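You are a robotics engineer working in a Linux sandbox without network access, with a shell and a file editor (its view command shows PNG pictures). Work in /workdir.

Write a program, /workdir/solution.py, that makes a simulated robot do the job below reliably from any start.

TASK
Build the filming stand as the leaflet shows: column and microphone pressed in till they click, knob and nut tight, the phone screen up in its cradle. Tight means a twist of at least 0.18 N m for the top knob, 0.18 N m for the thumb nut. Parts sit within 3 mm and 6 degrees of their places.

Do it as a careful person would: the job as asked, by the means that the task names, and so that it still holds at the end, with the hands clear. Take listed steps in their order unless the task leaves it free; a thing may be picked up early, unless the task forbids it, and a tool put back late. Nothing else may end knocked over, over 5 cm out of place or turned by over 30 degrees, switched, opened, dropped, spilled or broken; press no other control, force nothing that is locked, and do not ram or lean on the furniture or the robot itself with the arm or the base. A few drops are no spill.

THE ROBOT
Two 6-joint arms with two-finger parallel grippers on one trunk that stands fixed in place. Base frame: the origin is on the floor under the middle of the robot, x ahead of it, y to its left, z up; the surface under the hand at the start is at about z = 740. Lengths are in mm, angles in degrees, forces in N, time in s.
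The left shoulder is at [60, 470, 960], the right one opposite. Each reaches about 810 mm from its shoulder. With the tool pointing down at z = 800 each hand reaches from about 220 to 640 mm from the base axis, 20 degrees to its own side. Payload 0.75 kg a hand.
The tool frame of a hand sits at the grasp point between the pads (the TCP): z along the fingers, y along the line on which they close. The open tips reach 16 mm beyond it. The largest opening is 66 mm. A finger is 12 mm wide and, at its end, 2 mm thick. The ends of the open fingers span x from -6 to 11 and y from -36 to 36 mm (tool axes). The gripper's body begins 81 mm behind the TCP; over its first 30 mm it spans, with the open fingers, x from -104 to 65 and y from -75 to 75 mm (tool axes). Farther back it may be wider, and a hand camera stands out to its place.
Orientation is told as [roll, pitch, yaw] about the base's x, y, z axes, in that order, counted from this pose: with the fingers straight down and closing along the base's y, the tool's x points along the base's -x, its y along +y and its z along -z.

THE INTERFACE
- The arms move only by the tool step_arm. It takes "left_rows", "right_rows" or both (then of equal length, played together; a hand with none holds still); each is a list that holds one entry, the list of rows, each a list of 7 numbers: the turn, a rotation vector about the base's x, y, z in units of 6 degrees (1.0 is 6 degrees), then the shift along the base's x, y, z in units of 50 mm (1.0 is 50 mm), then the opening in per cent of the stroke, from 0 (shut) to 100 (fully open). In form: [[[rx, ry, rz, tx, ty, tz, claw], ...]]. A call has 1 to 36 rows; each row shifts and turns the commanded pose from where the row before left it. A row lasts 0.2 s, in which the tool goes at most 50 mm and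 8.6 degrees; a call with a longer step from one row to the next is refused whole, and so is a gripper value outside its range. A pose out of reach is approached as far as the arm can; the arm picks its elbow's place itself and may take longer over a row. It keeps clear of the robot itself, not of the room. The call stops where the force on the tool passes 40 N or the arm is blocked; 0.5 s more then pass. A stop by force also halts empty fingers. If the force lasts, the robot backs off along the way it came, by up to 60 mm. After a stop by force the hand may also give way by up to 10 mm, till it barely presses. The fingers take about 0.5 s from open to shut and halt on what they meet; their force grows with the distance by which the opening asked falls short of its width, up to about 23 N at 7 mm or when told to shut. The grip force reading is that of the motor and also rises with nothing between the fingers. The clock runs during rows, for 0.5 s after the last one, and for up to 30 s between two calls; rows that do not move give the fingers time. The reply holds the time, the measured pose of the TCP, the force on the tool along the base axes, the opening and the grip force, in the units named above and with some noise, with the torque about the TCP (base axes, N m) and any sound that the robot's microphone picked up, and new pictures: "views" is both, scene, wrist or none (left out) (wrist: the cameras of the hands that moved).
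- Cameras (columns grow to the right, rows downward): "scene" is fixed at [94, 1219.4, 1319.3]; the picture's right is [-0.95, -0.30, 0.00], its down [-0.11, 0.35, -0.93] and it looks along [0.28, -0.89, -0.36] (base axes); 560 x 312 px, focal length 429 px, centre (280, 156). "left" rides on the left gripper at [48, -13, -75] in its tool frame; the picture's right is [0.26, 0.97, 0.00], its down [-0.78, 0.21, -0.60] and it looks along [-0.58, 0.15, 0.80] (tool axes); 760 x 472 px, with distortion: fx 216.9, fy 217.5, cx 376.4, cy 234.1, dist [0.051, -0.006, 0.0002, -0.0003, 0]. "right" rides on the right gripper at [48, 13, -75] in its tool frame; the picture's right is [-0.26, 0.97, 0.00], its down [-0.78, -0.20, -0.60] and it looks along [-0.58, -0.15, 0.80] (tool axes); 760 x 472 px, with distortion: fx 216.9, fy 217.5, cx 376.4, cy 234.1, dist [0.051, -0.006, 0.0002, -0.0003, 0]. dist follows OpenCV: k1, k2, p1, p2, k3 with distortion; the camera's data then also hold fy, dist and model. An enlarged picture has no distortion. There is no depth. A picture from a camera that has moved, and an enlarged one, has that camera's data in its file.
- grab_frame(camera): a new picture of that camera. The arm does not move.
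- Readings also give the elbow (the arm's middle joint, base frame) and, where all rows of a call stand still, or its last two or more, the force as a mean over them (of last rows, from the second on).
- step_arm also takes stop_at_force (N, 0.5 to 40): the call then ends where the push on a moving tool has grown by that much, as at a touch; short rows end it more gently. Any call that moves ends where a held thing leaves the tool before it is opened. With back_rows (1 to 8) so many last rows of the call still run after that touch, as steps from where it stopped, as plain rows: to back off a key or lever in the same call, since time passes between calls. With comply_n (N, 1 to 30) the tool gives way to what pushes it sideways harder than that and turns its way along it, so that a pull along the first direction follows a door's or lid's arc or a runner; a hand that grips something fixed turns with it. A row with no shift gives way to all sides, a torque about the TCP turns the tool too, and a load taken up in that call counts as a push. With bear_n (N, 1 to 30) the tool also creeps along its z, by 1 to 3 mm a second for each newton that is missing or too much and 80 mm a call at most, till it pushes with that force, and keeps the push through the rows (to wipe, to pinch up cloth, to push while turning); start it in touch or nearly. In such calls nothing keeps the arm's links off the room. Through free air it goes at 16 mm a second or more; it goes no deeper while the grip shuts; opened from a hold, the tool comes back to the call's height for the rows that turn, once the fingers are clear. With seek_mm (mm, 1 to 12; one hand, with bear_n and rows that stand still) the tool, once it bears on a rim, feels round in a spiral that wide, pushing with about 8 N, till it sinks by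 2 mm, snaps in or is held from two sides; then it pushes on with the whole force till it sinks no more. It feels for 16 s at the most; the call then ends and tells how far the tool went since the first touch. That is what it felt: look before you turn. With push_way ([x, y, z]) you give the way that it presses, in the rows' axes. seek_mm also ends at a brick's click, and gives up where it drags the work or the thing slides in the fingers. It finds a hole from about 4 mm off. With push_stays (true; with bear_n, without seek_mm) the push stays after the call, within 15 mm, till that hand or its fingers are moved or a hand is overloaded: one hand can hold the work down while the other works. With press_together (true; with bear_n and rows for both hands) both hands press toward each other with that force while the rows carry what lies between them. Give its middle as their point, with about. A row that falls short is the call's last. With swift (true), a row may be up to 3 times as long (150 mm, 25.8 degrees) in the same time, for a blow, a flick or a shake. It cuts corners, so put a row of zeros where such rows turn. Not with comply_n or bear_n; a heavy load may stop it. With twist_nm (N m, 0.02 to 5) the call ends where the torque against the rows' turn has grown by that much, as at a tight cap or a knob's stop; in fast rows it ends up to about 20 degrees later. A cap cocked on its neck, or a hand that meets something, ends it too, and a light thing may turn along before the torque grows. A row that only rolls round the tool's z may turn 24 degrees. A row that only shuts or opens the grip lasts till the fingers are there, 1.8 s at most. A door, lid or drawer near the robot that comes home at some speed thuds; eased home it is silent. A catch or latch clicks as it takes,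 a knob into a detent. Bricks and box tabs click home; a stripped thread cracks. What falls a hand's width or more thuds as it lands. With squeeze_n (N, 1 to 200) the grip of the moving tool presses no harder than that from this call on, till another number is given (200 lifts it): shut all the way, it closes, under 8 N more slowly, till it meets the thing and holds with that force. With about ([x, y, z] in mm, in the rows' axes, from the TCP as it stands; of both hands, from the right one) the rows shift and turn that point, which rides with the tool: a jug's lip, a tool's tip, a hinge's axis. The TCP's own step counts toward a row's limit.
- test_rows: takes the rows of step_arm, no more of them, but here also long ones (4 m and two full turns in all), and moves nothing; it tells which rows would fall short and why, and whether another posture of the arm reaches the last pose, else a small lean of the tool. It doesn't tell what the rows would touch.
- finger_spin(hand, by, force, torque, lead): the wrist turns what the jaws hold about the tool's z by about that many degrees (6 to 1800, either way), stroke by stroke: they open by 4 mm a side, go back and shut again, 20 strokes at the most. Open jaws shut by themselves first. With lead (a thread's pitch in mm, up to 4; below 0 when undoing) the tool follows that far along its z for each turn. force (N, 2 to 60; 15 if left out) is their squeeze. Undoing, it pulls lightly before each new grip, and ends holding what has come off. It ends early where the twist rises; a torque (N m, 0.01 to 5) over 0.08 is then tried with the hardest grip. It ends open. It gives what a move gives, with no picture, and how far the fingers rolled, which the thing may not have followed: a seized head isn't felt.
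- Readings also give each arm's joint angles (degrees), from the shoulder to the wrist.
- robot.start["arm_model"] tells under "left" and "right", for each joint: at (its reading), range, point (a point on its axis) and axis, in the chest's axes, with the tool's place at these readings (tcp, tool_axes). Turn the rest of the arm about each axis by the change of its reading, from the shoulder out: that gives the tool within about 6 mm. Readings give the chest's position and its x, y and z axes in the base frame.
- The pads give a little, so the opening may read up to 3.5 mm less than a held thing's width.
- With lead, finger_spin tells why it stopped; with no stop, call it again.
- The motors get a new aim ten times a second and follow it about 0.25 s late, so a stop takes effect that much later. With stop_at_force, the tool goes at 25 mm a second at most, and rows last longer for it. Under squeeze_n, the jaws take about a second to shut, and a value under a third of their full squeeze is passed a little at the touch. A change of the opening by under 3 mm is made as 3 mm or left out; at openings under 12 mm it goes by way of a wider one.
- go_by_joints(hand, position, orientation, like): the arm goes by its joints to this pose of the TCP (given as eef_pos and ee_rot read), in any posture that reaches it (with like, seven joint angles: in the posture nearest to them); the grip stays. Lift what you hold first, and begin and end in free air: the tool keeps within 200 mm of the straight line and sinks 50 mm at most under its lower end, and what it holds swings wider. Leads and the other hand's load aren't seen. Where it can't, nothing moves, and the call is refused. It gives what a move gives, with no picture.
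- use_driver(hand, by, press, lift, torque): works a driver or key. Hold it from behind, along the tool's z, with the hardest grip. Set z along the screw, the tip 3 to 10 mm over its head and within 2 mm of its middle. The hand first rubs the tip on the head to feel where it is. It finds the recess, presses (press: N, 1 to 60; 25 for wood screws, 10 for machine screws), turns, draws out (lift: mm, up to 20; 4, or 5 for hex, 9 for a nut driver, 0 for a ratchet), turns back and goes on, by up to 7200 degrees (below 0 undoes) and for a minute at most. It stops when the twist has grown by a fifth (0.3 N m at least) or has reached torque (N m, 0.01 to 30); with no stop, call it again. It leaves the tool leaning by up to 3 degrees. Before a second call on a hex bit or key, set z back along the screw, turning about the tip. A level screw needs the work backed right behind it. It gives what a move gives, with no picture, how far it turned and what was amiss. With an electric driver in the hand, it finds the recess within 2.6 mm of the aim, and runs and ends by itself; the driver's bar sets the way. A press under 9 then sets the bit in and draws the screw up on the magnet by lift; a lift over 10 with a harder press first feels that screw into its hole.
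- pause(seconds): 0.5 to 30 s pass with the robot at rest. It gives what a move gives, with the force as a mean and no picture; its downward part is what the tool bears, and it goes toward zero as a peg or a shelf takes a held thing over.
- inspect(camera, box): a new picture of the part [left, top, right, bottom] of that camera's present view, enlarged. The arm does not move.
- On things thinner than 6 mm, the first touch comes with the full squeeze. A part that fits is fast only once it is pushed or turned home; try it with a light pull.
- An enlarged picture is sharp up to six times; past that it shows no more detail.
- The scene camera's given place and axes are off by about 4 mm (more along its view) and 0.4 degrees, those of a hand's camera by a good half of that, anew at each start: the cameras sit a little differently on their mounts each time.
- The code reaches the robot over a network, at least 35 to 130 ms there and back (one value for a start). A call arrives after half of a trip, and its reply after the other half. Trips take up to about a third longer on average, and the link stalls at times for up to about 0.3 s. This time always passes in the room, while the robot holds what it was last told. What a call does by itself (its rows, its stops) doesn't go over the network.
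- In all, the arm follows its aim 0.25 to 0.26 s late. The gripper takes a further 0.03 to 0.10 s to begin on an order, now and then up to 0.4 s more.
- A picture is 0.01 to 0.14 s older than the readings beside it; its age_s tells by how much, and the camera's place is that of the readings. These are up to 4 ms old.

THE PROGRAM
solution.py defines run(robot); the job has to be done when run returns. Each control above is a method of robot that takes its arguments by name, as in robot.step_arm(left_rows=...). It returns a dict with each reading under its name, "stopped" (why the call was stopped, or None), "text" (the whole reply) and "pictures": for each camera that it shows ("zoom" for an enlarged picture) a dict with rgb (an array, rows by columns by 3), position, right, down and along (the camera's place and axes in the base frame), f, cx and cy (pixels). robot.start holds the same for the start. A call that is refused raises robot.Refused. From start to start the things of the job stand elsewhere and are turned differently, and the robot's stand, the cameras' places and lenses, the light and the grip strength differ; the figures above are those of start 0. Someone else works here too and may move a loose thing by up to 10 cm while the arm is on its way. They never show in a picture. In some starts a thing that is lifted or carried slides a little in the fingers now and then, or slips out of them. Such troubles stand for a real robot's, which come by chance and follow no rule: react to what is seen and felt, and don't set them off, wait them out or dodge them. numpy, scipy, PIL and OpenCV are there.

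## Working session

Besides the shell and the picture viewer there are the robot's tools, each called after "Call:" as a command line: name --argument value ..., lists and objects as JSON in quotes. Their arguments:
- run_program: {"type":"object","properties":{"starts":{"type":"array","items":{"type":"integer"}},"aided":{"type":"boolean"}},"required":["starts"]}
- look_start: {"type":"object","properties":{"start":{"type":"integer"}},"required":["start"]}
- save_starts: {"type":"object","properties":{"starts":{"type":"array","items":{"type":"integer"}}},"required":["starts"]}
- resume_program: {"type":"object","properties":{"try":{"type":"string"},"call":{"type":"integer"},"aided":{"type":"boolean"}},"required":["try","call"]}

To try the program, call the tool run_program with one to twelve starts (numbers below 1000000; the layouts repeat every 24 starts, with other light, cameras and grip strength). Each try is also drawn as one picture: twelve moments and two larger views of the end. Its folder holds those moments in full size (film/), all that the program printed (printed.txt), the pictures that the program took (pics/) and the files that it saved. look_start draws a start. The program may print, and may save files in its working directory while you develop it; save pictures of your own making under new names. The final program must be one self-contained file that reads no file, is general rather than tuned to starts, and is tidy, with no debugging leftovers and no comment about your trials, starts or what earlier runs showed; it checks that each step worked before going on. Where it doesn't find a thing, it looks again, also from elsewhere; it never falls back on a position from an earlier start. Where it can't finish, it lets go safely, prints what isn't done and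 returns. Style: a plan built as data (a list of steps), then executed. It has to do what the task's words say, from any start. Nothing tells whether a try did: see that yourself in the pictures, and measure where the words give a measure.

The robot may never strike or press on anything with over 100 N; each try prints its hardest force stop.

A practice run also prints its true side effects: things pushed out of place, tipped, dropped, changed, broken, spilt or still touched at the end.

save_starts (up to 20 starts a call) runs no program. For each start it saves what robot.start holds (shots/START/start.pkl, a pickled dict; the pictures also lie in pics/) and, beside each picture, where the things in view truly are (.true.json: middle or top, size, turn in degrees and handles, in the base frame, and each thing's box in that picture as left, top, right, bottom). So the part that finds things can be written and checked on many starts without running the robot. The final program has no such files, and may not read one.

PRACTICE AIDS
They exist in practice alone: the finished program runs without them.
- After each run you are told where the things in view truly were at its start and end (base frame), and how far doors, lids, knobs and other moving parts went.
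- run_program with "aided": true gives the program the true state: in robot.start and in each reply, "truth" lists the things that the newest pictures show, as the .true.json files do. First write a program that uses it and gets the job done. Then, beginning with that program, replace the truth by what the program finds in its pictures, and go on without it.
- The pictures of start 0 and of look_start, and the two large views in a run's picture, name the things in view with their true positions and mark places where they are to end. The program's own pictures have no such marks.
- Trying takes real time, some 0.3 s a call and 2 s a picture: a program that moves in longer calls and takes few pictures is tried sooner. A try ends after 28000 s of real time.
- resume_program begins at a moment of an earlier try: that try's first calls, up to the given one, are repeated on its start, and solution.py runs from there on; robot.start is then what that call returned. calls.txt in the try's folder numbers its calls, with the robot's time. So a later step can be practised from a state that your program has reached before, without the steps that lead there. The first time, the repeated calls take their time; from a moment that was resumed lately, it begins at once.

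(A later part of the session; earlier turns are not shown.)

```bash
cd /workdir && cat src/k_fitting.py src/c_vision.py src/d_kin.py
```

```text
# ---------------------------------------------------------------------------
# Bringing a held part into its seat
# ---------------------------------------------------------------------------
class Fitting:
    """A held part over its seat. Heights count from the seat; offsets and leans are in the host's axes."""

    def __init__(self, scout, step, host, hold):
        self.scout, self.step, self.host, self.hold = scout, step, host, hold
        self.arm, self.part, self.watchers = hold.arm, hold.arm.held, [hold.arm]
        self.seat = pose(step.seat)

    def tool_at(self, height, offset=0 * Z, lean=0 * Z):
        return self.host.world @ nudged(self.seat, np.append(height * Z + offset, lean)) @ inv(self.part.T)

    @property
    def miss(self):
        return gap(self.seat, inv(self.host.world) @ self.part.world)

    @property
    def height(self):
        return self.miss[2]

    @property
    def mouth(self):
        return apply(self.host.world @ self.seat, (self.step.gate + self.step.clear) / 2 * Z)

    def post_watcher(self):
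        """Brings the other arm's camera to where it sees the seat from the side."""
        room, arm, hold = self.scout.room, self.arm, self.hold
        points = self.mouth + np.vstack([circle(self.step.span / 3, z, n=6) for z in (2, 12)])
        sight = unit(self.mouth - (self.tool_at(self.step.clear + 5) @ arm.camera.T)[:3, 3])
        q = room.vantage(arm.other, points, [body for body in room.standing if body is not self.host],
                         arm.movers(hold.postures, hold.opening), sight)
        if q is not None:
            if np.abs(q - arm.other.q).max() > 0.5:
                room.travel(arm.other, q)
            self.watchers = room.arms

    def study(self, radii=(3, 1.5, 0.8)):
        return self.scout.study(self.watchers, self.host, self.mouth, self.step.span, radii)

    def move(self, *stations):
        """Goes in touch through these stations (height, offset, lean), a millimetre or two a row."""
        tools = [self.arm.hand.T] + [self.tool_at(*station) for station in stations]
        counts = [int(max(norm(step[:3]) / 2, norm(step[3:]) / 1.5)) + 1 for step in map(gap, tools, tools[1:])]
        self.arm.follow(self.arm.joints(np.vstack(list(map(between, tools, tools[1:], counts)))), free=False)

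    def bearings(self):
        """The ways in which the part may lean, the easiest first."""
        room, step = self.scout.room, self.step
        ways = spin(2, step.bearings)[:, :3, 0]
        q = self.arm.joints(np.array([self.tool_at(step.gate, 0 * Z, LEAN * np.cross(Z, way)) for way in ways]))
        space = clearance(self.arm.movers(np.nan_to_num(q), self.arm.width), room.obstacles(), 10)
        costs = np.minimum(strain(q), 30) + crowding(space, 0, 10, 20) + np.where(leeway(q) > -2, 0, np.inf)
        return [ways[i] for i in np.argsort(costs) if np.isfinite(costs[i])]

    def drop_in(self, offset):
        gate = self.step.gate
        self.arm.settle(self.tool_at(gate + 1.5 + 2.2 * (self.step.clear > gate), offset), 0.8, 3)
        self.move((gate - 6, offset))

    def lean_in(self, way):
        """Leans the part so that its low side dips past the rim, draws that side to the wall and rights the part."""
        gate, girth, lean = self.step.gate, self.step.girth, LEAN * np.cross(Z, way)
        draw, dip = np.sign(girth) * way, abs(girth) * np.radians(LEAN)
        slack = np.clip(abs(girth) / 3, 1.1, 2.5)
        self.arm.settle(self.tool_at(gate + dip + 1.5, -slack * draw, lean), 0.9, 3)
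        self.move((gate - 3, -slack * draw, lean))
        note("dipped", self.miss, gate)
        self.move((gate - 3, 3 * draw, lean))
        note("drawn", self.miss)
        self.move((gate - 4, 2.5 * draw), (gate - 7, 0 * Z))

    def enter(self):
        step, arm = self.step, self.arm
        ways = self.bearings()
        for attempt in range(10):
            if attempt:
                arm.glide(self.tool_at(step.gate + 6), 4, free=False)
                self.study()
            if ways and (attempt % 3 != 0 if step.chamfered else attempt % 3 != 2):
                way = ways.pop(0)
                ways.append(way)
                arm.glide(self.tool_at(step.gate + 8, 0 * Z, LEAN * np.cross(Z, way)), 4)
                self.lean_in(way)
            else:
                way = None
                self.drop_in(0.25 * np.sqrt(attempt) * spin(2, 137.5 * attempt)[:3, 0])
            note("enter", attempt, way, "sank", step.gate - self.height, self.miss)
            if self.height < step.gate - 2.2:
                return
        raise Trouble(f"the {step.part} doesn't go in")

    def slide(self):
        """Lowers the part to where it is let go, rocking it where it sticks."""
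        end, stride, stalls = self.hold.drop + self.step.proud, 6.0, 0
        while self.height > end + 1 and stalls <= self.step.rocks:
            start = self.height
            level = max(start - stride, end - 3)
            if stride < 6:
                ways = spin(2, 90 * np.arange(4))[:, :3, 0]
                self.move(*[(level, 0.7 * way, (0.6 + stalls / 5) * np.cross(Z, way)) for way in ways], (level,))
            else:
                self.arm.glide(self.tool_at(level), 5, free=False)
            note("slide", stride, level, self.miss)
            stuck = start - self.height < (start - level) / 2
            stride, stalls = (5.0, stalls + 1) if stuck else (min(2 * stride, 18), stalls)

    def run(self):
        step, arm = self.step, self.arm
        self.post_watcher()
        self.study((5, 3, 1.5, 0.8))
        arm.glide(self.tool_at(step.clear + 6), 5)
        if self.study()[self.part] < FAIR_FIT:
            raise Trouble(f"the {step.part} doesn't show clearly over its seat")
        if step.clear > step.gate:
            arm.glide(self.tool_at(step.gate + 6), 5)
        self.enter()
        self.slide()
        if step.twist:
            arm.stroke(self.host.world @ self.seat, self.tool_at(self.height), step.twist, self.hold.opening)
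# ---------------------------------------------------------------------------
# Vision: shapes are fitted to the edges in one or more pictures
# ---------------------------------------------------------------------------
class Body:
    """A rigid thing with a pose T in its parent's frame (the base frame if it has none)."""

    def __init__(self, name, shape, T=None, parent=None):
        self.name, self.shape, self.parent = name, shape, parent
        self.T, self.doubt = np.eye(4) if T is None else T, None

    @property
    def world(self):
        return self.T if self.parent is None else self.parent.world @ self.T

    @property
    def place(self):
        return self.world[:3, 3]

    def chain(self):
        return [self] + (self.parent.chain() if self.parent else [])

    def attach(self, parent):
        self.T = self.world if parent is None else inv(parent.world) @ self.world
        self.parent = parent


def hidden_from(eye, points, bodies):
    result = np.zeros(len(points), bool)
    for body in bodies:
        if body.shape.corners and not result.all():
            back = inv(body.world)
            result[~result] = body.shape.hides(apply(back, points[~result]), apply(back, eye), body.shape.halo)
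    return result


class View:
    """A picture, taken by a camera body whose axes are right, down and along."""

    def __init__(self, picture, camera):
        self.camera, self.rgb = camera, picture["rgb"]
        self.f = np.array([picture["f"], picture.get("fy", picture["f"])], float)
        self.centre = np.array([picture["cx"], picture["cy"]], float)
        self.k = np.array(picture.get("dist", np.zeros(5)), float)
        self.size = np.array(self.rgb.shape[1::-1])
        self.blinders, self.paints, self._levels = [], None, {}

    def level(self, blur):
        if blur not in self._levels:
            self._levels[blur] = cv2.GaussianBlur(np.log(self.rgb.astype(np.float32) + 25), (0, 0), 0.7 * blur)
        return self._levels[blur]

    def pixels(self, local):
        """Pixels of points in the camera's frame; those far outside the field go off the picture."""
        flat = local[..., :2] / np.maximum(local[..., 2:], 1e-3)
        r2 = np.minimum((flat ** 2).sum(-1, keepdims=True), 5.0)
        return flat * (1 + self.k[0] * r2 + self.k[1] * r2 ** 2) * self.f + self.centre

    def project(self, points):
        return self.pixels(apply(inv(self.camera.world), points))

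    def rays(self, uv):
        flat = cv2.undistortPoints((uv - self.centre) / self.f, np.eye(3), self.k)[:, 0]
        return np.hstack([flat, np.ones((len(flat), 1))]) @ self.camera.world[:3, :3].T

    def ground(self, uv):
        """Where the pixels' rays meet the level of the mat."""
        rays, eye = self.rays(uv), self.camera.place
        return eye - rays * (eye[2] / np.minimum(rays[:, 2:], -0.02))

    def inside(self, uv, margin=2.0):
        return ((uv > margin) & (uv < self.size - 1 - margin)).all(-1)

    def sample(self, image, uv):
        uv = uv.astype(np.float32)
        return cv2.remap(image, uv[..., 0], uv[..., 1], cv2.INTER_LINEAR, borderMode=cv2.BORDER_REPLICATE)

    def hidden(self, points, bodies):
        return hidden_from(self.camera.place, points, bodies + self.blinders)

    def edges(self, body, hiders, spacing=4.0):
        """The body's edge points that should show: own-frame points, tangents, kinds."""
        T = body.world
        points, tangents, kinds = body.shape.outline(apply(inv(T), self.camera.place))
        to_camera = inv(self.camera.world) @ T
        local = apply(to_camera, points)
        uv = self.pixels(local)
        pace = np.linalg.norm(self.pixels(local + 0.1 * tangents @ to_camera[:3, :3].T) - uv, axis=1) * 10
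        keep = np.flatnonzero(self.inside(uv, 4) & (local[:, 2] > 15) & (pace * local[:, 2] > 0.2 * self.f[0]))
        travelled = np.floor(np.cumsum(pace[keep] * body.shape.spacing) / spacing)
        keep = keep[np.diff(travelled, prepend=-1) > 0]
        keep = keep[~self.hidden(apply(T, points[keep]), [body] + [b for b in hiders if b is not body])]
        return points[keep], tangents[keep], kinds[keep]

    def normals(self, body, points, tangents):
        to_camera = inv(self.camera.world) @ body.world
        local = apply(to_camera, points)
        uv = self.pixels(local)
        way = unit(self.pixels(local + 0.1 * tangents @ to_camera[:3, :3].T) - uv)
        return uv, np.stack([-way[:, 1], way[:, 0]], 1), local[:, 2]

    def response(self, uv, normal, kind, stride, reach):
        """How much of an edge (or a bright line) lies at each of 2 * reach + 1 strides along the normals."""
        offsets = np.arange(-reach - 2, reach + 3)[None, :, None] * stride
        along = np.stack([normal[:, 1], -normal[:, 0]], 1)[:, None] * min(stride, 2.0)
        track = uv[:, None] + offsets * normal[:, None]
        image = self.level(2 ** int(max(0, np.round(np.log2(stride)))))
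        profile = sum(self.sample(image, track + k * along) for k in (-2, -1, 0, 1, 2)) / 5
        if kind == LINE:
            grey = profile.mean(2)
            return 3 * np.maximum(np.minimum(grey[:, 2:-2] - grey[:, :-4], grey[:, 2:-2] - grey[:, 4:]), 0), profile
        change = profile[:, 3:-1] - profile[:, 1:-3]
        grey = change.mean(2, keepdims=True)
        return np.sqrt(grey[..., 0] ** 2 + 3 * ((change - grey) ** 2).mean(2)), profile


class Trace:
    """Where a view shows edges near those of a body as it is now believed to lie."""
    REACH, PEAKS = 9, 4

    def __init__(self, view, body, edges, kind, radius):
        self.view, self.body = view, body
        self.points, self.tangents = edges
        uv, self.normal, depth = view.normals(body, *edges)
        self.scale = view.f[0] / depth
        scale = np.median(self.scale)
        self.radius = radius * scale
        self.stride = max(0.8, self.radius / self.REACH, (0.45 if kind == LINE else 0.12) * scale)
        response, _ = view.response(uv, self.normal, kind, self.stride, self.REACH)
        left, mid, right = response[:, :-2], response[:, 1:-1], response[:, 2:]
        strength = np.where((mid > left) & (mid >= right), mid, 0)
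        best = np.argsort(-strength, axis=1)[:, :self.PEAKS]
        exact = best + 1 - self.REACH + np.take_along_axis(
            0.5 * (left - right) / np.minimum(left - 2 * mid + right, -1e-9), best, 1).clip(-0.5, 0.5)
        self.strength = np.take_along_axis(strength, best, 1)
        self.trust = self.strength ** 2 / (self.strength ** 2 + 0.04 ** 2)
        self.marks = (uv * self.normal).sum(1)[:, None] + exact * self.stride
        self.grain = np.hypot(0.4 * self.stride, 0.15 * self.scale)

    def misses(self):
        world = apply(self.body.world, self.points)
        uv = self.view.project(world)
        return world, uv, self.marks - (uv * self.normal).sum(1)[:, None]

    def matched(self):
        """For each point, whether a clear edge lies on it."""
        close = np.abs(self.misses()[2]) < 2 * self.grain[:, None]
        return (close & (self.strength > 0.03)).any(1)

    def equations(self, width, nodes):
        world, uv, miss = self.misses()
        sigma = np.maximum(width * self.radius, self.grain)[:, None]
        likely = self.trust * (0.05 + np.minimum(self.strength, 0.3)) * np.exp(-0.5 * (miss / sigma) ** 2)
        share = likely / (likely.sum(1, keepdims=True) + 0.015)
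        weight = share.sum(1)
        mean = (share * miss).sum(1) / (weight + 1e-9)
        slope = np.stack([((self.view.project(world + 0.01 * axis) - uv) * self.normal).sum(1) * 100
                          for axis in (X, Y, Z)], 1)
        J = np.zeros((len(world), 6 * len(nodes)))
        for sign, chain in ((1, self.body.chain()), (-1, self.view.camera.chain())):
            for i, node in enumerate(nodes):
                if node in chain:
                    axes = node.parent.world[:3, :3] if node.parent else np.eye(3)
                    J[:, 6 * i:6 * i + 3] += sign * slope @ axes
                    J[:, 6 * i + 3:6 * i + 6] += sign * np.radians(np.cross(world - node.place, slope)) @ axes
        return J, mean, weight / (6 * self.grain * sigma[:, 0])


def traces_of(views, bodies, hiders, radius):
    traces = []
    for view in views:
        for body in bodies:
            points, tangents, kinds = view.edges(body, hiders)
            for kind in (STEP, LINE):
                chosen = kinds == kind
                if chosen.sum() >= 3:
                    traces.append(Trace(view, body, (points[chosen], tangents[chosen]), kind, radius))
    return traces


def fit(views, bodies, free, hiders, radii=(4, 2, 1), priors=None):
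    """Moves the free bodies ({body: six standard deviations}) till the bodies' edges lie on the pictures' edges.

    radii: how far from where they are believed to be (mm) edges are sought, round by round.
    Returns for each body the share and the number of its points that found an edge; a free body's doubt becomes
    the covariance of its pose."""
    nodes = list(free)
    means = [(priors or {}).get(node, node.T).copy() for node in nodes]
    stiffness = 1 / np.concatenate([np.asarray(free[node], float) for node in nodes] or [[]]) ** 2
    traces = []
    for radius in radii:
        traces = traces_of(views, bodies, hiders, radius)
        for width in (0.5, 0.4, 0.3, 0.2, 0.15, 0.1) if nodes else ():
            H = np.diag(stiffness)
            g = stiffness * np.concatenate([gap(node.T, mean) for node, mean in zip(nodes, means)])
            for trace in traces:
                J, miss, weight = trace.equations(width, nodes)
                H += J.T @ (J * weight[:, None])
                g += J.T @ (miss * weight)
            spread = np.linalg.inv(H)
            for i, (node, step) in enumerate(zip(nodes, (spread @ g).reshape(-1, 6))):
                node.T, node.doubt = nudged(node.T, step), spread[6 * i:6 * i + 6, 6 * i:6 * i + 6]
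    found = {body: np.concatenate([t.matched() for t in traces if t.body is body] or [[]]) for body in bodies}
    return {body: (float(hits.mean()) if len(hits) else 0.0, int(hits.sum())) for body, hits in found.items()}
# ---------------------------------------------------------------------------
# Kinematics of one arm, from its shoulder: waist, shoulder, elbow, forearm roll, wrist pitch, wrist roll
# ---------------------------------------------------------------------------
UPPER_ARM, FOREARM, HAND = np.array([60.0, 0.0, 300.0]), 300.0, 199.7
JOINT_AXES, JOINT_OFFSETS = (2, 1, 1, 0, 1, 0), (0 * X, 0 * X, UPPER_ARM, 0 * X, FOREARM * X, 0 * X)
TOOL = pose(HAND * X, spin(1, 90))
JOINT_LOW = np.array([-120, -80, 26, -160, 14, -167])
JOINT_HIGH = np.array([120, 66, 168, 160, 108, 167])


def frames(q):
    """The frames of the six joints, then that of the tool, for one posture or many."""
    angles = np.asarray(q, float) - (0, 0, 90, 0, 0, 0)
    T, result = np.eye(4), []
    for i, (axis, offset) in enumerate(zip(JOINT_AXES, JOINT_OFFSETS)):
        T = T @ shifted(spin(axis, angles[..., i]), offset)
        result.append(T)
    return result + [T @ TOOL]


def tool_pose(q):
    return frames(q)[-1]


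def jacobian(q):
    """The tool's step (mm, degrees) for a degree of each joint."""
    *joints, tool = frames(q)
    axes = np.array([T[:3, axis] for T, axis in zip(joints, JOINT_AXES)])
    levers = tool[:3, 3] - np.array([T[:3, 3] for T in joints])
    return np.vstack([np.radians(np.cross(axes, levers)).T, axes.T])


def weighing(q):
    """The torque (N m) on each joint from a newton that hangs at the elbow, at the wrist and at the tool."""
    chain = frames(q)
    return np.stack([np.stack([(np.cross(Z, chain[k][..., :3, 3] - T[..., :3, 3]) * T[..., :3, axis]).sum(-1) * (j < k)
                               for k in (2, 4, 6)], -1) for j, (T, axis) in enumerate(zip(chain, JOINT_AXES))], -2) / 1000


def joints_for(T):
    """Joint angles that put the tool at T (NaN out of reach), elbow up and wrist bent forward."""
    wrist = T[..., :3, 3] - HAND * T[..., :3, 2]
    upper, span = norm(UPPER_ARM), np.linalg.norm(wrist, axis=-1)
    span = np.where((span > 60) & (span < upper + FOREARM), span, np.nan)
    rise = np.arcsin(wrist[..., 2] / span)
    lean = 90 - np.degrees(rise + np.arccos((upper ** 2 + span ** 2 - FOREARM ** 2) / (2 * upper * span)))
    droop = np.degrees(np.arccos((FOREARM ** 2 + span ** 2 - upper ** 2) / (2 * FOREARM * span)) - rise)
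    waist = np.degrees(np.arctan2(wrist[..., 1], wrist[..., 0]))
    shoulder = lean - np.degrees(np.arctan2(UPPER_ARM[0], UPPER_ARM[2]))
    W = spin(1, -droop) @ spin(2, -waist) @ T @ spin(1, -90)
    roll, pitch, twirl = np.degrees([np.arctan2(W[..., 1, 0], -W[..., 2, 0]), np.arccos(W[..., 0, 0].clip(-1, 1)),
                                     np.arctan2(W[..., 0, 1], W[..., 0, 2])])
    return np.stack([waist, shoulder, droop + 90 - shoulder, roll, pitch, twirl], -1)


def leeway(q):
    """How many degrees the joints keep from their limits (below 0 beyond them or out of reach)."""
    return np.nan_to_num(np.minimum(q - JOINT_LOW, JOINT_HIGH - q).min(-1), nan=-99.0)
```

```bash
cd /workdir && cat src/h_search.py src/f_mat.py dev/hook.py dev/lim.py dev/st.py dev/fs.py dev/ed.py
```

```text
# ---------------------------------------------------------------------------
# Finding parts
# ---------------------------------------------------------------------------
# Each paint's tones against those of the mat: means, then standard deviations
PAINTS = {
    "mat": ((-0.1, 0.0, 0.0), (0.4, 0.08, 0.03)), "wood": ((-0.1, -0.68, -0.03), (0.4, 0.15, 0.035)),
    "pale": ((0.15, -0.3, 0.02), (0.22, 0.08, 0.03)), "dark": ((-0.75, -0.23, 0.04), (0.33, 0.11, 0.03)),
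    "orange": ((-0.25, -1.15, 0.03), (0.3, 0.3, 0.06)), "brass": ((-0.25, -0.95, -0.2), (0.3, 0.28, 0.07)),
    "red": ((-0.55, -1.0, 0.4), (0.35, 0.35, 0.16)),
}


def paints_in(view):
    """For each pixel, the chance of each paint."""
    if view.paints is None:
        tone, blue = tones(cv2.GaussianBlur(view.rgb, (0, 0), 0.8)), blue_and_wood(view)[0]
        tone -= np.median(tone[blue], 0) if blue.sum() > 2000 else np.float32((5.2, 0.32, -0.02))
        odds = np.stack([(1 + (((tone - np.float32(mean)) / np.float32(spread)) ** 2).sum(-1) / 8) ** -5.5
                         for mean, spread in PAINTS.values()], -1)
        view.paints = odds / (odds.sum(-1, keepdims=True) + 0.003)
    return view.paints


def paint_at(kind, points):
    layers = KINDS[kind][0]
    return np.array([list(PAINTS).index(name) for name in layers])[np.searchsorted(list(layers.values()), points[:, 2])]


def ground_at(points, base=None):
    """The height of what a thing would rest on there."""
    height = np.interp((np.abs(points[..., :2]) - MAT_HALF).max(-1), (0, 25), (0, TABLE_LEVEL))
    if base is None:
        return height
    return np.where(np.abs((points[..., :2] - base.place[:2]) @ base.world[:2, :2]).max(-1) < 84, 11.7, height)


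def resting(kind, tilts):
    """The pose in which a part so tilted lies on level ground with its middle over the origin."""
    T, shape = spin(0, tilts[0]) @ spin(1, tilts[1]), SHAPES[kind]
    return shifted(T, -np.append(apply(T, shape.middle)[:2], apply(T, shape.hull)[:, 2].min()))


def leaning(body):
    """Poses in which the body would lean over the mat's edge, if it lies on that."""
    middle = apply(body.world, body.shape.middle)
    beyond = np.abs(middle[:2]) - MAT_HALF
    if abs(beyond.max()) > body.shape.radius + 3 or body.shape.radius > 50:
        return []
    outward = np.sign(middle) * (X, Y)[beyond.argmax()]
    return [pose(middle - Z, turn(np.cross(Z, outward) * angle)) @ pose(-middle) @ body.world for angle in (12, 25, 40)]


def paint_share(body, views, hiders):
    """How well the body's paints agree with the views."""
    skin, agreement = apply(body.world, body.shape.skin), [[0.0]]
    for view in views:
        shown = view.inside(view.project(skin)) & ~view.hidden(skin, [body] + hiders)
        if shown.any():
            chances = view.sample(paints_in(view), view.project(skin[shown])[None])[0]
            agreement.append(chances[np.arange(len(chances)), paint_at(body.name, body.shape.skin[shown])])
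    return float(np.concatenate(agreement).mean())


def merit_of(score):
    """How well a fit went, from 0 to 1, by the share and the number of its points that found an edge."""
    share, count = score
    return share * count / (count + 15)


def thinned(count, most):
    return np.linspace(0, count - 1, min(count, most)).astype(int)


class Search:
    """Finds parts in shots: first on plans of the edges and paints that the views agree on, then by a fit."""
    CELL, LAYER = 2.5, 4.0

    def __init__(self, shots, known):
        self.shots, self.known, self.layers = shots, known, {}
        self.base = next((body for body in known if body.name == "base"), None)
        self.grid = np.stack(np.meshgrid(np.arange(-230, 320, self.CELL), np.arange(-600, 600, self.CELL),
                                         indexing="ij"), -1)
        self.ground = ground_at(self.grid, self.base)

    def layer(self, index):
        """At a height over the ground: the edges' direction (its angle doubled), then the chance of each paint."""
        if index not in self.layers:
            points = np.dstack([self.grid, self.ground + index * self.LAYER])
            total, weights = 0, 0.02
            for shot in self.shots:
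                view, ray = shot.views[0], shot.camera.place - points
                uv, square = view.project(points), (ray ** 2).sum(-1)
                weight = np.minimum(300 * ray[..., 2].clip(0) / square, 1) ** 3 * view.inside(uv)
                weight = weight.astype(np.float32) * view.sample(shot.open, uv / 4)
                plan = view.sample(view.level(1), uv)
                gx, gy = (cv2.Sobel(plan, -1, *order) / 4 for order in ((0, 1), (1, 0)))
                xx, yy, xy = (gx * gx).mean(-1), (gy * gy).mean(-1), (gx * gy).mean(-1)
                edges = np.dstack([xx - yy, 2 * xy]) / (xx + yy + 0.1 ** 2)[..., None]
                total = total + weight[..., None] * np.dstack([edges, view.sample(paints_in(view), uv)])
                weights = weights + weight
            self.layers[index] = np.moveaxis(total / weights[..., None], -1, 0).copy()
        return self.layers[index]

    def guesses(self, kind, T, count):
        """The likeliest poses for a part that rests like T, with their scores."""
        shape, back = SHAPES[kind], inv(T)
        eyes = apply(back, circle(450, 1000, n=6))
        points, tangents, kinds = shape.outline(apply(back, 1000 * Z))
        tangents = tangents @ T[:3, :3].T
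        shown = np.mean([~shape.hides(points, eye, -0.35) for eye in eyes], 0) > 0.7
        chosen = np.flatnonzero(shown & (np.abs(tangents[:, 2]) < 0.4) & (kinds == STEP))
        chosen = chosen[thinned(len(chosen), 70)]
        faces = shape.skin[np.all([~shape.hides(shape.skin, eye, -0.35) for eye in eyes], 0)]
        faces = faces[np.argsort(-cKDTree(points).query(faces)[0].clip(0, 4), kind="stable")[:len(faces) // 2]]
        faces = faces[thinned(len(faces), 20)]
        marks, paints = apply(T, np.vstack([points[chosen], faces])), paint_at(kind, faces)
        layers = [self.layer(index) for index in np.round(marks[:, 2] / self.LAYER).astype(int)]
        tinted = np.mean([layer[2 + paint] for layer, paint in zip(layers[len(chosen):], paints)], 0)
        size = int(shape.radius / self.CELL)
        cells = np.argwhere(cv2.blur(tinted, (size, size)) > 0.06)
        flat, width = cells @ (tinted.shape[1], 1), tinted.shape[1]
        period = KINDS[kind][1] if tilt_of(T) < 5 else 360
        bearings, found = np.degrees(np.arctan2(tangents[chosen, 1], tangents[chosen, 0])), []
        for yaw in np.linspace(0, period, max(1, int(period * shape.radius / 250)), endpoint=False):
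            offsets = np.round(apply(spin(2, yaw), marks)[:, :2] / self.CELL).astype(int) @ (width, 1)
            edge, tint = np.zeros((2, len(cells)), np.float32)
            for layer, offset, angle in zip(layers, offsets, np.radians(2 * (bearings + yaw))):
                for channel, factor in enumerate((np.cos(angle), np.sin(angle))):
                    edge -= np.float32(factor) * layer[channel].take(flat + offset, mode="clip")
            for layer, offset, paint in zip(layers[len(chosen):], offsets[len(chosen):], paints):
                tint += layer[2 + paint].take(flat + offset, mode="clip")
            score = (edge / len(chosen)).clip(0) * (0.15 + tint / len(faces))
            found += [(score[i], *cells[i], yaw) for i in np.argsort(-score)[:150]]
        kept = []
        for score, i, j, yaw in sorted(found, reverse=True):
            if all(np.hypot(i - a, j - b) > 4 or abs(wrap(yaw - c, period or 1)) > 25 for _, a, b, c in kept):
                kept.append((score, i, j, yaw))
                if len(kept) == count:
                    break
        return [(score, shifted(spin(2, yaw), (*self.grid[i, j], self.ground[i, j])) @ T) for score, i, j, yaw in kept]

    def leaflet(self):
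        """Where the leaflet stands: on the edge, as long as its foot, that has wood before it and paper behind it."""
        across, wood = self.layer(0)[[0, 2 + list(PAINTS).index("wood")]]
        spots = np.stack(np.meshgrid(np.arange(165, 300, 2), np.arange(-150, 250, 10), [0]), -1).reshape(-1, 3)
        poses = shifted(spin(2, np.arange(-15, 15.5)), spots[:, None]).reshape(-1, 4, 4)

        def along_foot(plan, x):
            points = apply(poses, x * X + np.outer(np.linspace(-200, 200, 21), Y))[..., :2]
            cells = ((points - self.grid[0, 0]) / self.CELL).round().astype(int)
            return plan[cells[..., 0].clip(0, len(plan) - 1), cells[..., 1]].mean(1)

        return poses[(along_foot(across, 0) + along_foot(wood, -10) - along_foot(wood, 10)).argmax()]

    def overlaps(self, body):
        core = body.shape.middle + 0.7 * (body.shape.skin - body.shape.middle)
        points = apply(body.world, core)
        return any((other.shape.distance(apply(inv(other.world), points), 1) < -1).mean() > 0.25
                   for other in self.known if not other.name.endswith("rest"))

    def rate(self, body):
        """Fits the body to the nearest shots; returns its merit there."""
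        middle = apply(body.world, body.shape.middle)
        shots = [shot for shot in self.shots if shot.sees(middle, self.known)]
        shots = sorted(shots, key=lambda shot: norm(shot.camera.place - middle))[:5]
        views = [shot.views[int(shot.views[1].inside(shot.views[1].project(middle), 15))] for shot in shots]
        score = fit(views, [body], {body: (4, 4, 3, 4, 4, 4)}, self.known, (6, 4, 2, 1))[body]
        return merit_of(score) * min(1, paint_share(body, views, self.known) / 0.3)

    def find(self, kind, hints=()):
        """The thing of this kind that shows best, or None. hints: poses in which it may well be."""
        usual, *others = [resting(kind, tilts) for tilts in KINDS[kind][2]]
        hints = [*hints, *(body.world @ pose(4 * Z) for body in self.known if body.name == kind + " rest")]
        rated = []

        def best_of(poses, count):
            bodies = [body for body in (Body(kind, SHAPES[kind], T) for T in poses) if not self.overlaps(body)]
            rated.extend((self.rate(body), body) for body in bodies[:count])
            return max(rated, key=lambda entry: entry[0], default=(0, None))

        for rests in ([usual] + [shifted(usual, 11.4 * Z)] * (kind == "phone"), others):
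            guesses = sorted((guess for T in rests for guess in self.guesses(kind, T, 12)), key=lambda guess: -guess[0])
            merit, body = best_of(hints + [T for _, T in guesses], 4 + len(hints))
            if body and merit < 0.7:
                merit, body = best_of(leaning(body), 9)
            if merit > 0.55:
                break
        return body if merit > 0.4 else None
# ---------------------------------------------------------------------------
# Finding the mat, which gives the world its frame and the arms their calibration
# ---------------------------------------------------------------------------
MAT_OUTLINE, MAT_GRID = Body("mat", mat_shape(False)), Body("mat", mat_shape(True))


def tones(rgb):
    """Brightness, blueness and redness, as logarithms."""
    r, g, b = np.moveaxis(np.log(np.asarray(rgb, np.float32) + 12), -1, 0)
    return np.stack([(r + g + b) / 3, b - r, (r + b) / 2 - g], -1)


def blue_and_wood(view):
    """Which pixels have the colour of the mat, and which that of the table."""
    light, blue, red = np.moveaxis(tones(cv2.GaussianBlur(view.rgb, (0, 0), 1)), -1, 0)
    least = np.interp(view.rgb.max(2), (215, 250), (0.22, 0.06))
    plain = (np.abs(blue) < 1.0) & (np.abs(red) < 0.14) & (light > 3.9)
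    return plain & (blue > least), plain & (blue < -least)


def align_with_mat(views, slopes, spread):
    """The unknowns that lay the views' blue pixels on the mat and their wood beside it, and how well they do.

    slopes: for each view, how its camera moves with the unknowns; spread: their covariance."""
    sights, factor = [], np.linalg.cholesky(spread)
    for view, slope in zip(views, slopes):
        uv = np.stack(np.meshgrid(*(np.arange(2, n, 6) for n in view.size)), -1).reshape(-1, 2)
        blue, wood = (mask[uv[:, 1], uv[:, 0]] for mask in blue_and_wood(view))
        keep = (np.abs(view.ground(uv)[:, :2]) < MAT_HALF + 120).all(1) & (blue | wood)
        sights.append((view.camera.place, view.rays(uv)[keep], blue[keep], slope @ factor))

    def chances(x, softness):
        result = []
        for eye, rays, blue, slope in sights:
            step = slope @ x
            turned, eye = rays @ turn(step[3:]).T, eye + step[:3]
            beyond = np.abs(eye[:2] - turned[:, :2] * (eye[2] / np.minimum(turned[:, 2:], -0.02))) - MAT_HALF
            result.append(0.5 + np.where(blue, -0.47, 0.47) * np.tanh(np.maximum(*beyond.T) / softness))
        return np.concatenate(result)

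    x = np.zeros(len(spread))
    for softness in (20, 7, 3):
        x = minimize(lambda x: x @ x / 2 - 0.2 * np.log(chances(x, softness)).sum(), x, method="BFGS",
                     options={"gtol": 0.1, "maxiter": 30}).x
    blue = np.concatenate([sight[2] for sight in sights])
    return factor @ x, float((chances(x, 3)[blue] > 0.5).sum() / (blue.sum() + 30))


def mat_in(picture):
    """The mat's pose in the robot's frame, roughly; None if the picture doesn't show it."""
    view = View(picture, Body("camera", None, camera_pose(picture)))
    grid = np.stack(np.meshgrid(np.arange(150, 900, 5), np.arange(-800, 800, 5), [MAT_HEIGHT]), -1)[:, :, 0]
    uv = view.project(grid)
    blue = view.sample(blue_and_wood(view)[0].astype(np.float32), uv)
    score = cv2.blur(np.where(view.inside(uv), blue - 0.1, 0), (60, 160), borderType=cv2.BORDER_CONSTANT)
    mat = pose(grid[np.unravel_index(score.argmax(), score.shape)])
    view.camera.T = inv(mat) @ camera_pose(picture)
    lever = np.vstack([np.radians(np.cross(Z, view.camera.place))[:, None], Z[:, None]])
    step, share = align_with_mat([view], [np.eye(6)], np.diag([30, 40, 2, 0.15, 0.15, 0.15]) ** 2 + 9 * lever @ lever.T)
    seen = camera_pose(picture) @ inv(nudged(view.camera.T, step))
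    return pose((*seen[:2, 3], MAT_HEIGHT), spin(2, yaw_of(seen))) if share > 0.4 else None


def calibrate_on_mat(arm, shots):
    """Calibrates an arm by the mat's edges and grid; returns how many of its shots agree with the result."""
    for shot in shots:
        shot.camera.T = arm.camera_at(shot.q, arm.errors)
    arm.errors = arm.errors + align_with_mat([shot.views[0] for shot in shots],
                                             [arm.camera_slopes(shot.q) for shot in shots], np.diag(arm.DOUBT ** 2))[0]
    for radii in ((8, 5, 3, 2, 1), (4, 2, 1)):
        arm.fixes = []
        for shot in shots:
            shot.camera.T = arm.camera_at(shot.q, arm.errors)
            share = fit(shot.views, [MAT_GRID], {shot.camera: [5] * 3 + [1] * 3}, [], radii)[MAT_GRID][0]
            if share > 0.1:
                arm.fixes.append((shot.q, shot.camera.T, 4 * shot.camera.doubt))
        arm.calibrate()
    return sum(norm(gap(arm.camera_at(q, arm.errors), T)[:3]) < 2 for q, T, _ in arm.fixes)

# ---- dev hooks
import pickle,time,traceback,os
from PIL import Image
np.set_printoptions(precision=2,suppress=True,linewidth=200)
LOG=open('log.txt','w',buffering=1); DEV=dict(calls=0,t=0,n=0,t0=time.time(),fits=[],views=[])
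def note(*a):
    print('%4d %5.0f'%(DEV['calls'],DEV['t']),*['%.2f'%x if isinstance(x,(float,np.floating)) else x for x in a],file=LOG)
class Spy:
    def __init__(s,r): s._r=r; s.start=r.start; s.Refused=r.Refused
    def __getattr__(s,n):
        def f(**k):
            DEV['calls']+=1; r=getattr(s._r,n)(**k); DEV['t']=r.get('time_s',DEV['t']); DEV['r']=r
            if n not in('inspect','grab_frame'):
                import re
                t=[l for l in re.sub(r"(left|right) joints allow a turn about the tool's z of: \[.*?\]|stops so far: \d+, the hardest at \d+ N","",r['text']).split('\n') if l.strip() and not l.startswith(('left_','right_','chest','time_s'))]
                if t: note('  >',*t)
            return r
        return f
def overlay(view,bodies,hiders,gamma=.7):
    im=(255*(view.rgb/255.)**gamma).astype(np.uint8)
    for t in traces_of([view],bodies,hiders,1):
        for q,m in zip(t.misses()[1],t.matched()): cv2.circle(im,(int(q[0]*16),int(q[1]*16)),13,(0,255,0) if m else (255,0,0),-1,cv2.LINE_AA,4)
    return im[::-1,::-1] if view.camera.world[2,1]>0 else im
def freeze(views,bodies,free,hiders,radii,priors):
    ids={}
    def enc(b):
        if b is None: return None
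        if id(b) not in ids:
            ids[id(b)]=[len(ids),None]; ids[id(b)][1]=(b.name,b.T.copy(),enc(b.parent),None if b.shape is None else float(b.shape.hull[:,1].mean()) if b.shape.corners else 0)
        return ids[id(b)][0]
    d=dict(views=[(cv2.imencode('.png',v.rgb)[1],v.f,v.centre,v.k,enc(v.camera),[enc(b) for b in v.blinders]) for v in views],bodies=[enc(b) for b in bodies],free={enc(b):s for b,s in free.items()},hiders=[enc(b) for b in hiders],radii=radii,priors={enc(b):T for b,T in (priors or {}).items()})
    d['nodes']=dict(ids.values()); return d
_fit=fit
def fit(views,bodies,free,hiders,radii=(4,2,1),priors=None):
    import sys
    who=sys._getframe(1).f_code.co_name
    if who=='match': who=sys._getframe(2).f_code.co_name
    if who in('rate','calibrate_on_mat'): return _fit(views,bodies,free,hiders,radii,priors)
    before={b:b.T for b in free}; DEV['n']+=1; os.makedirs('fits',exist_ok=True)
    pickle.dump(freeze(views,bodies,free,hiders,radii,priors),open('fits/%03d.pkl'%DEV['n'],'wb'))
    r=_fit(views,bodies,free,hiders,radii,priors)
    note('fit%03d'%DEV['n'],who,' '.join('%s %.2f/%d'%(b.name[:6],*s) for b,s in r.items()),'|',' '.join('%s%s'%(b.name[:6],gap(T,b.T).round(1)) for b,T in before.items() if np.abs(gap(T,b.T)).max()>.25))
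    if views:
        ims=[overlay(v,bodies,hiders) for v in views]; h=min(i.shape[0] for i in ims)
        Image.fromarray(np.hstack([i[:h] for i in ims])).save('fits/%03d.jpg'%DEV['n'],quality=88)
    return r
def desc(h):
    T=h.arm.frames(h.postures[0])[-1]; return '%s%.0f%s%s az%.0f c%.0f'%(h.arm.side[0],180-tilt_of(T),'u' if T[2,0]<0 else '^','d' if h.drop else '',np.degrees(np.arctan2(T[1,2],T[0,2])),h.cost)
def spy(cls,name,show):
    f=getattr(cls,name)
    def g(*a,**k):
        r=f(*a,**k); note(name,*show(r,*a,**k)); return r
    setattr(cls,name,g)
spy(Builder,'choose',lambda r,s,step,*a,**k:('=====',step.part,r[0].place.round(),desc(r[1][0]),'|',desc(r[1][1]),apply(r[1][0].grasp,PINCH).round(),r[2]))
spy(Arm,'grip',lambda r,s,o:(o,s.width))
spy(Scout,'seek',lambda r,s,shots:['stock_up',r,' '.join('%s%s'%(b.name[:5],b.place.round().astype(int)) for b in s.room.things)])
_init=Trouble.__init__
def _tinit(s,*a): _init(s,*a); note('TROUBLE',*a)
Trouble.__init__=_tinit
_run=run
def run(robot):
    try: _run(Spy(robot))
    except Exception: traceback.print_exc(file=LOG); print(traceback.format_exc()[-300:])
    note('real',time.time()-DEV['t0'])

def save_state(b,name):
    B=b.room.things; ix=lambda x: None if x is None else B.index(x) if x in B else -1-[a.hand for a in b.room.arms].index(x)
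    pickle.dump(dict(start=DEV['start'],calls=DEV['calls'],arms=[{k:getattr(a,k) for k in('told_root','errors','fixes','trim','aim','opening')}|dict(held=ix(a.held),lagstate=(a.lag.terms,a.lag.doubt)) for a in b.room.arms],
        things=[(x.name,x.T,ix(x.parent)) for x in B],built=[ix(x) for x in b.room.built],seats={ix(x):T for x,T in b.scout.seats.items()},foreseen=b.foreseen,clicks=sum(a.clicks for a in b.room.arms)-b.clicks),open(name,'wb'))
def load_state(robot,path):
    d=pickle.load(open(path,'rb')); now=robot.start; robot.start=DEV['start']=d['start']; b=Builder(robot); DEV['calls']=d['calls']
    B=b.room.things=[Body(n,SHAPES[n],T) for n,T,_ in d['things']]; ob=lambda i: None if i is None else B[i] if i>=0 else b.room.arms[-1-i].hand
    for x,(_,_,p) in zip(B,d['things']): x.parent=ob(p)
    b.room.built=[B[i] for i in d['built']]; b.scout.seats={B[i]:T for i,T in d['seats'].items()}
    for a,s in zip(b.room.arms,d['arms']):
        a.__dict__.update({k:v for k,v in s.items() if k!='lag'}); a.lag.terms,a.lag.doubt=s.get('lagstate',(a.lag.terms,a.lag.doubt)); a.held=ob(s['held']); a.calibrate(); a.trim=s['trim']; a.read(now)
    b.placed=dict(zip([s for s in PLAN if s.action=='fit'],b.room.built[1:])); b.foreseen=d.get('foreseen',True); b.clicks=-d.get('clicks',0)
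    if 'foreseen' not in d:
        B.append(Body('leaflet',SHAPES['leaflet'],pose((181,110,0))))
        for s,x in b.placed.items(): x.T=b.scout.seats[x]=pose(s.seat)
    b.room.locate_stand(); return b
def truth(arm,names=('top knob','stand base','thumb nut')):
    DEV['k']=DEV.get('k',0)+1
    if not DEV['start'].get('truth') or DEV['k']%3: return ''
    T=arm.robot.grab_frame(camera=arm.side).get('truth') or []
    T=T['things'] if isinstance(T,dict) else T
    return [(t['name'][:9],t['centre'],t['yaw'],t['tilt']) for t in T if t['name'] in names]
SENDS=open('sends.pkl','wb')
_send=Arm.send
def _logged_send(s,aims,*a,**k):
    import sys
    f=sys._getframe(1); names=[]
    while f and len(names)<4: names.append(f.f_code.co_name); f=f.f_back
    rec=dict(side=s.side,aim0=s.aim.copy(),q0=s.q.copy(),aims=np.array(aims),held=s.held and s.held.name,who=names,tag=DEV.get('tag'),lag=s.lag.terms.copy())
    try: _send(s,aims,*a,**k)
    finally:
        pickle.dump(rec|dict(q=s.q.copy(),aim=s.aim.copy(),force=s.force,moment=DEV['r'][s.side+'_moment'],call=DEV['calls'],t=DEV['t']),SENDS); SENDS.flush()
Arm.send=_logged_send
def _run(robot):
    DEV['start']=dict(robot.start)
    if RESUME: builder=load_state(robot,'/workdir/runs/%s/state_%d.pkl'%RESUME)
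    else: builder=Builder(robot); builder.scout.survey()
    try:
        for k in range(RESUME[1] if RESUME else 0,LIMIT):
            save_state(builder,'state_%d.pkl'%k); note('STATE',k)
            if k not in SKIP: builder.carry_out(PLAN[k])
        save_state(builder,'state_%d.pkl'%LIMIT); note('STATE',LIMIT)
    except Trouble as e: print('GAVE UP',e); builder.retire(); return
    if LIMIT==len(PLAN): builder.retire()
_print=print
def print(*a,**k):
    if k or not str(a[0]).startswith('Trouble in'): _print(*a,**k)
    else: _print(str(a[0])[10:110])
exec(open('/workdir/dev/c2.py').read())
exec(open('/workdir/dev/hook.py').read().split("LOG=open")[0])
DEV={}
def note(*a): pass
H=open('/workdir/dev/hook.py').read(); exec(H[H.index('def load_state'):H.index('def truth(')]); exec(H[H.index('def desc'):H.index('def spy(')])
class R0:
    Refused=Exception
def state(run,k):
    p=f'/workdir/runs/{run}/state_{k}.pkl'; r=R0(); r.start=pickle.load(open(p,'rb'))['start']; return load_state(r,p)
def sends(run):
    f=open(f'/workdir/runs/{run}/sends.pkl','rb'); R=[]
    while True:
        try: R.append(pickle.load(f))
        except EOFError: return R
import sys,cv2,numpy as np
# fs.py RUN n n n ... [cols] : tile fit overlays
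run=sys.argv[1]; ims=[]
for a in sys.argv[2:]:
    im=cv2.imread(f'/workdir/runs/{run}/fits/{int(a):03d}.jpg') if a.isdigit() else cv2.imread(f'/workdir/runs/{run}/{a}')
    ims+=[im[:,:im.shape[1]//2],im[:,im.shape[1]//2:]] if im.shape[1]>1200 and a.isdigit() else [im]
ims=[cv2.resize(i,(570,354),interpolation=cv2.INTER_AREA) for i in ims]
while len(ims)%2: ims.append(0*ims[0])
cv2.imwrite('/workdir/dev/sheet.png',np.vstack([np.hstack(ims[i:i+2]) for i in range(0,len(ims),2)]))
def sub(path,a,b,n=1):
    path='/workdir/src/'+path if '/' not in path else path
    s=open(path).read(); assert a in s,(path,a); open(path,'w').write(s.replace(a,b) if n==0 else s.replace(a,b,n))
def cut(path,a,b,new):
    path='/workdir/src/'+path if '/' not in path else path
    s=open(path).read(); i=s.index(a); j=s.index(b,i+1) if b else len(s); open(path,'w').write(s[:i]+new+s[j:])
```

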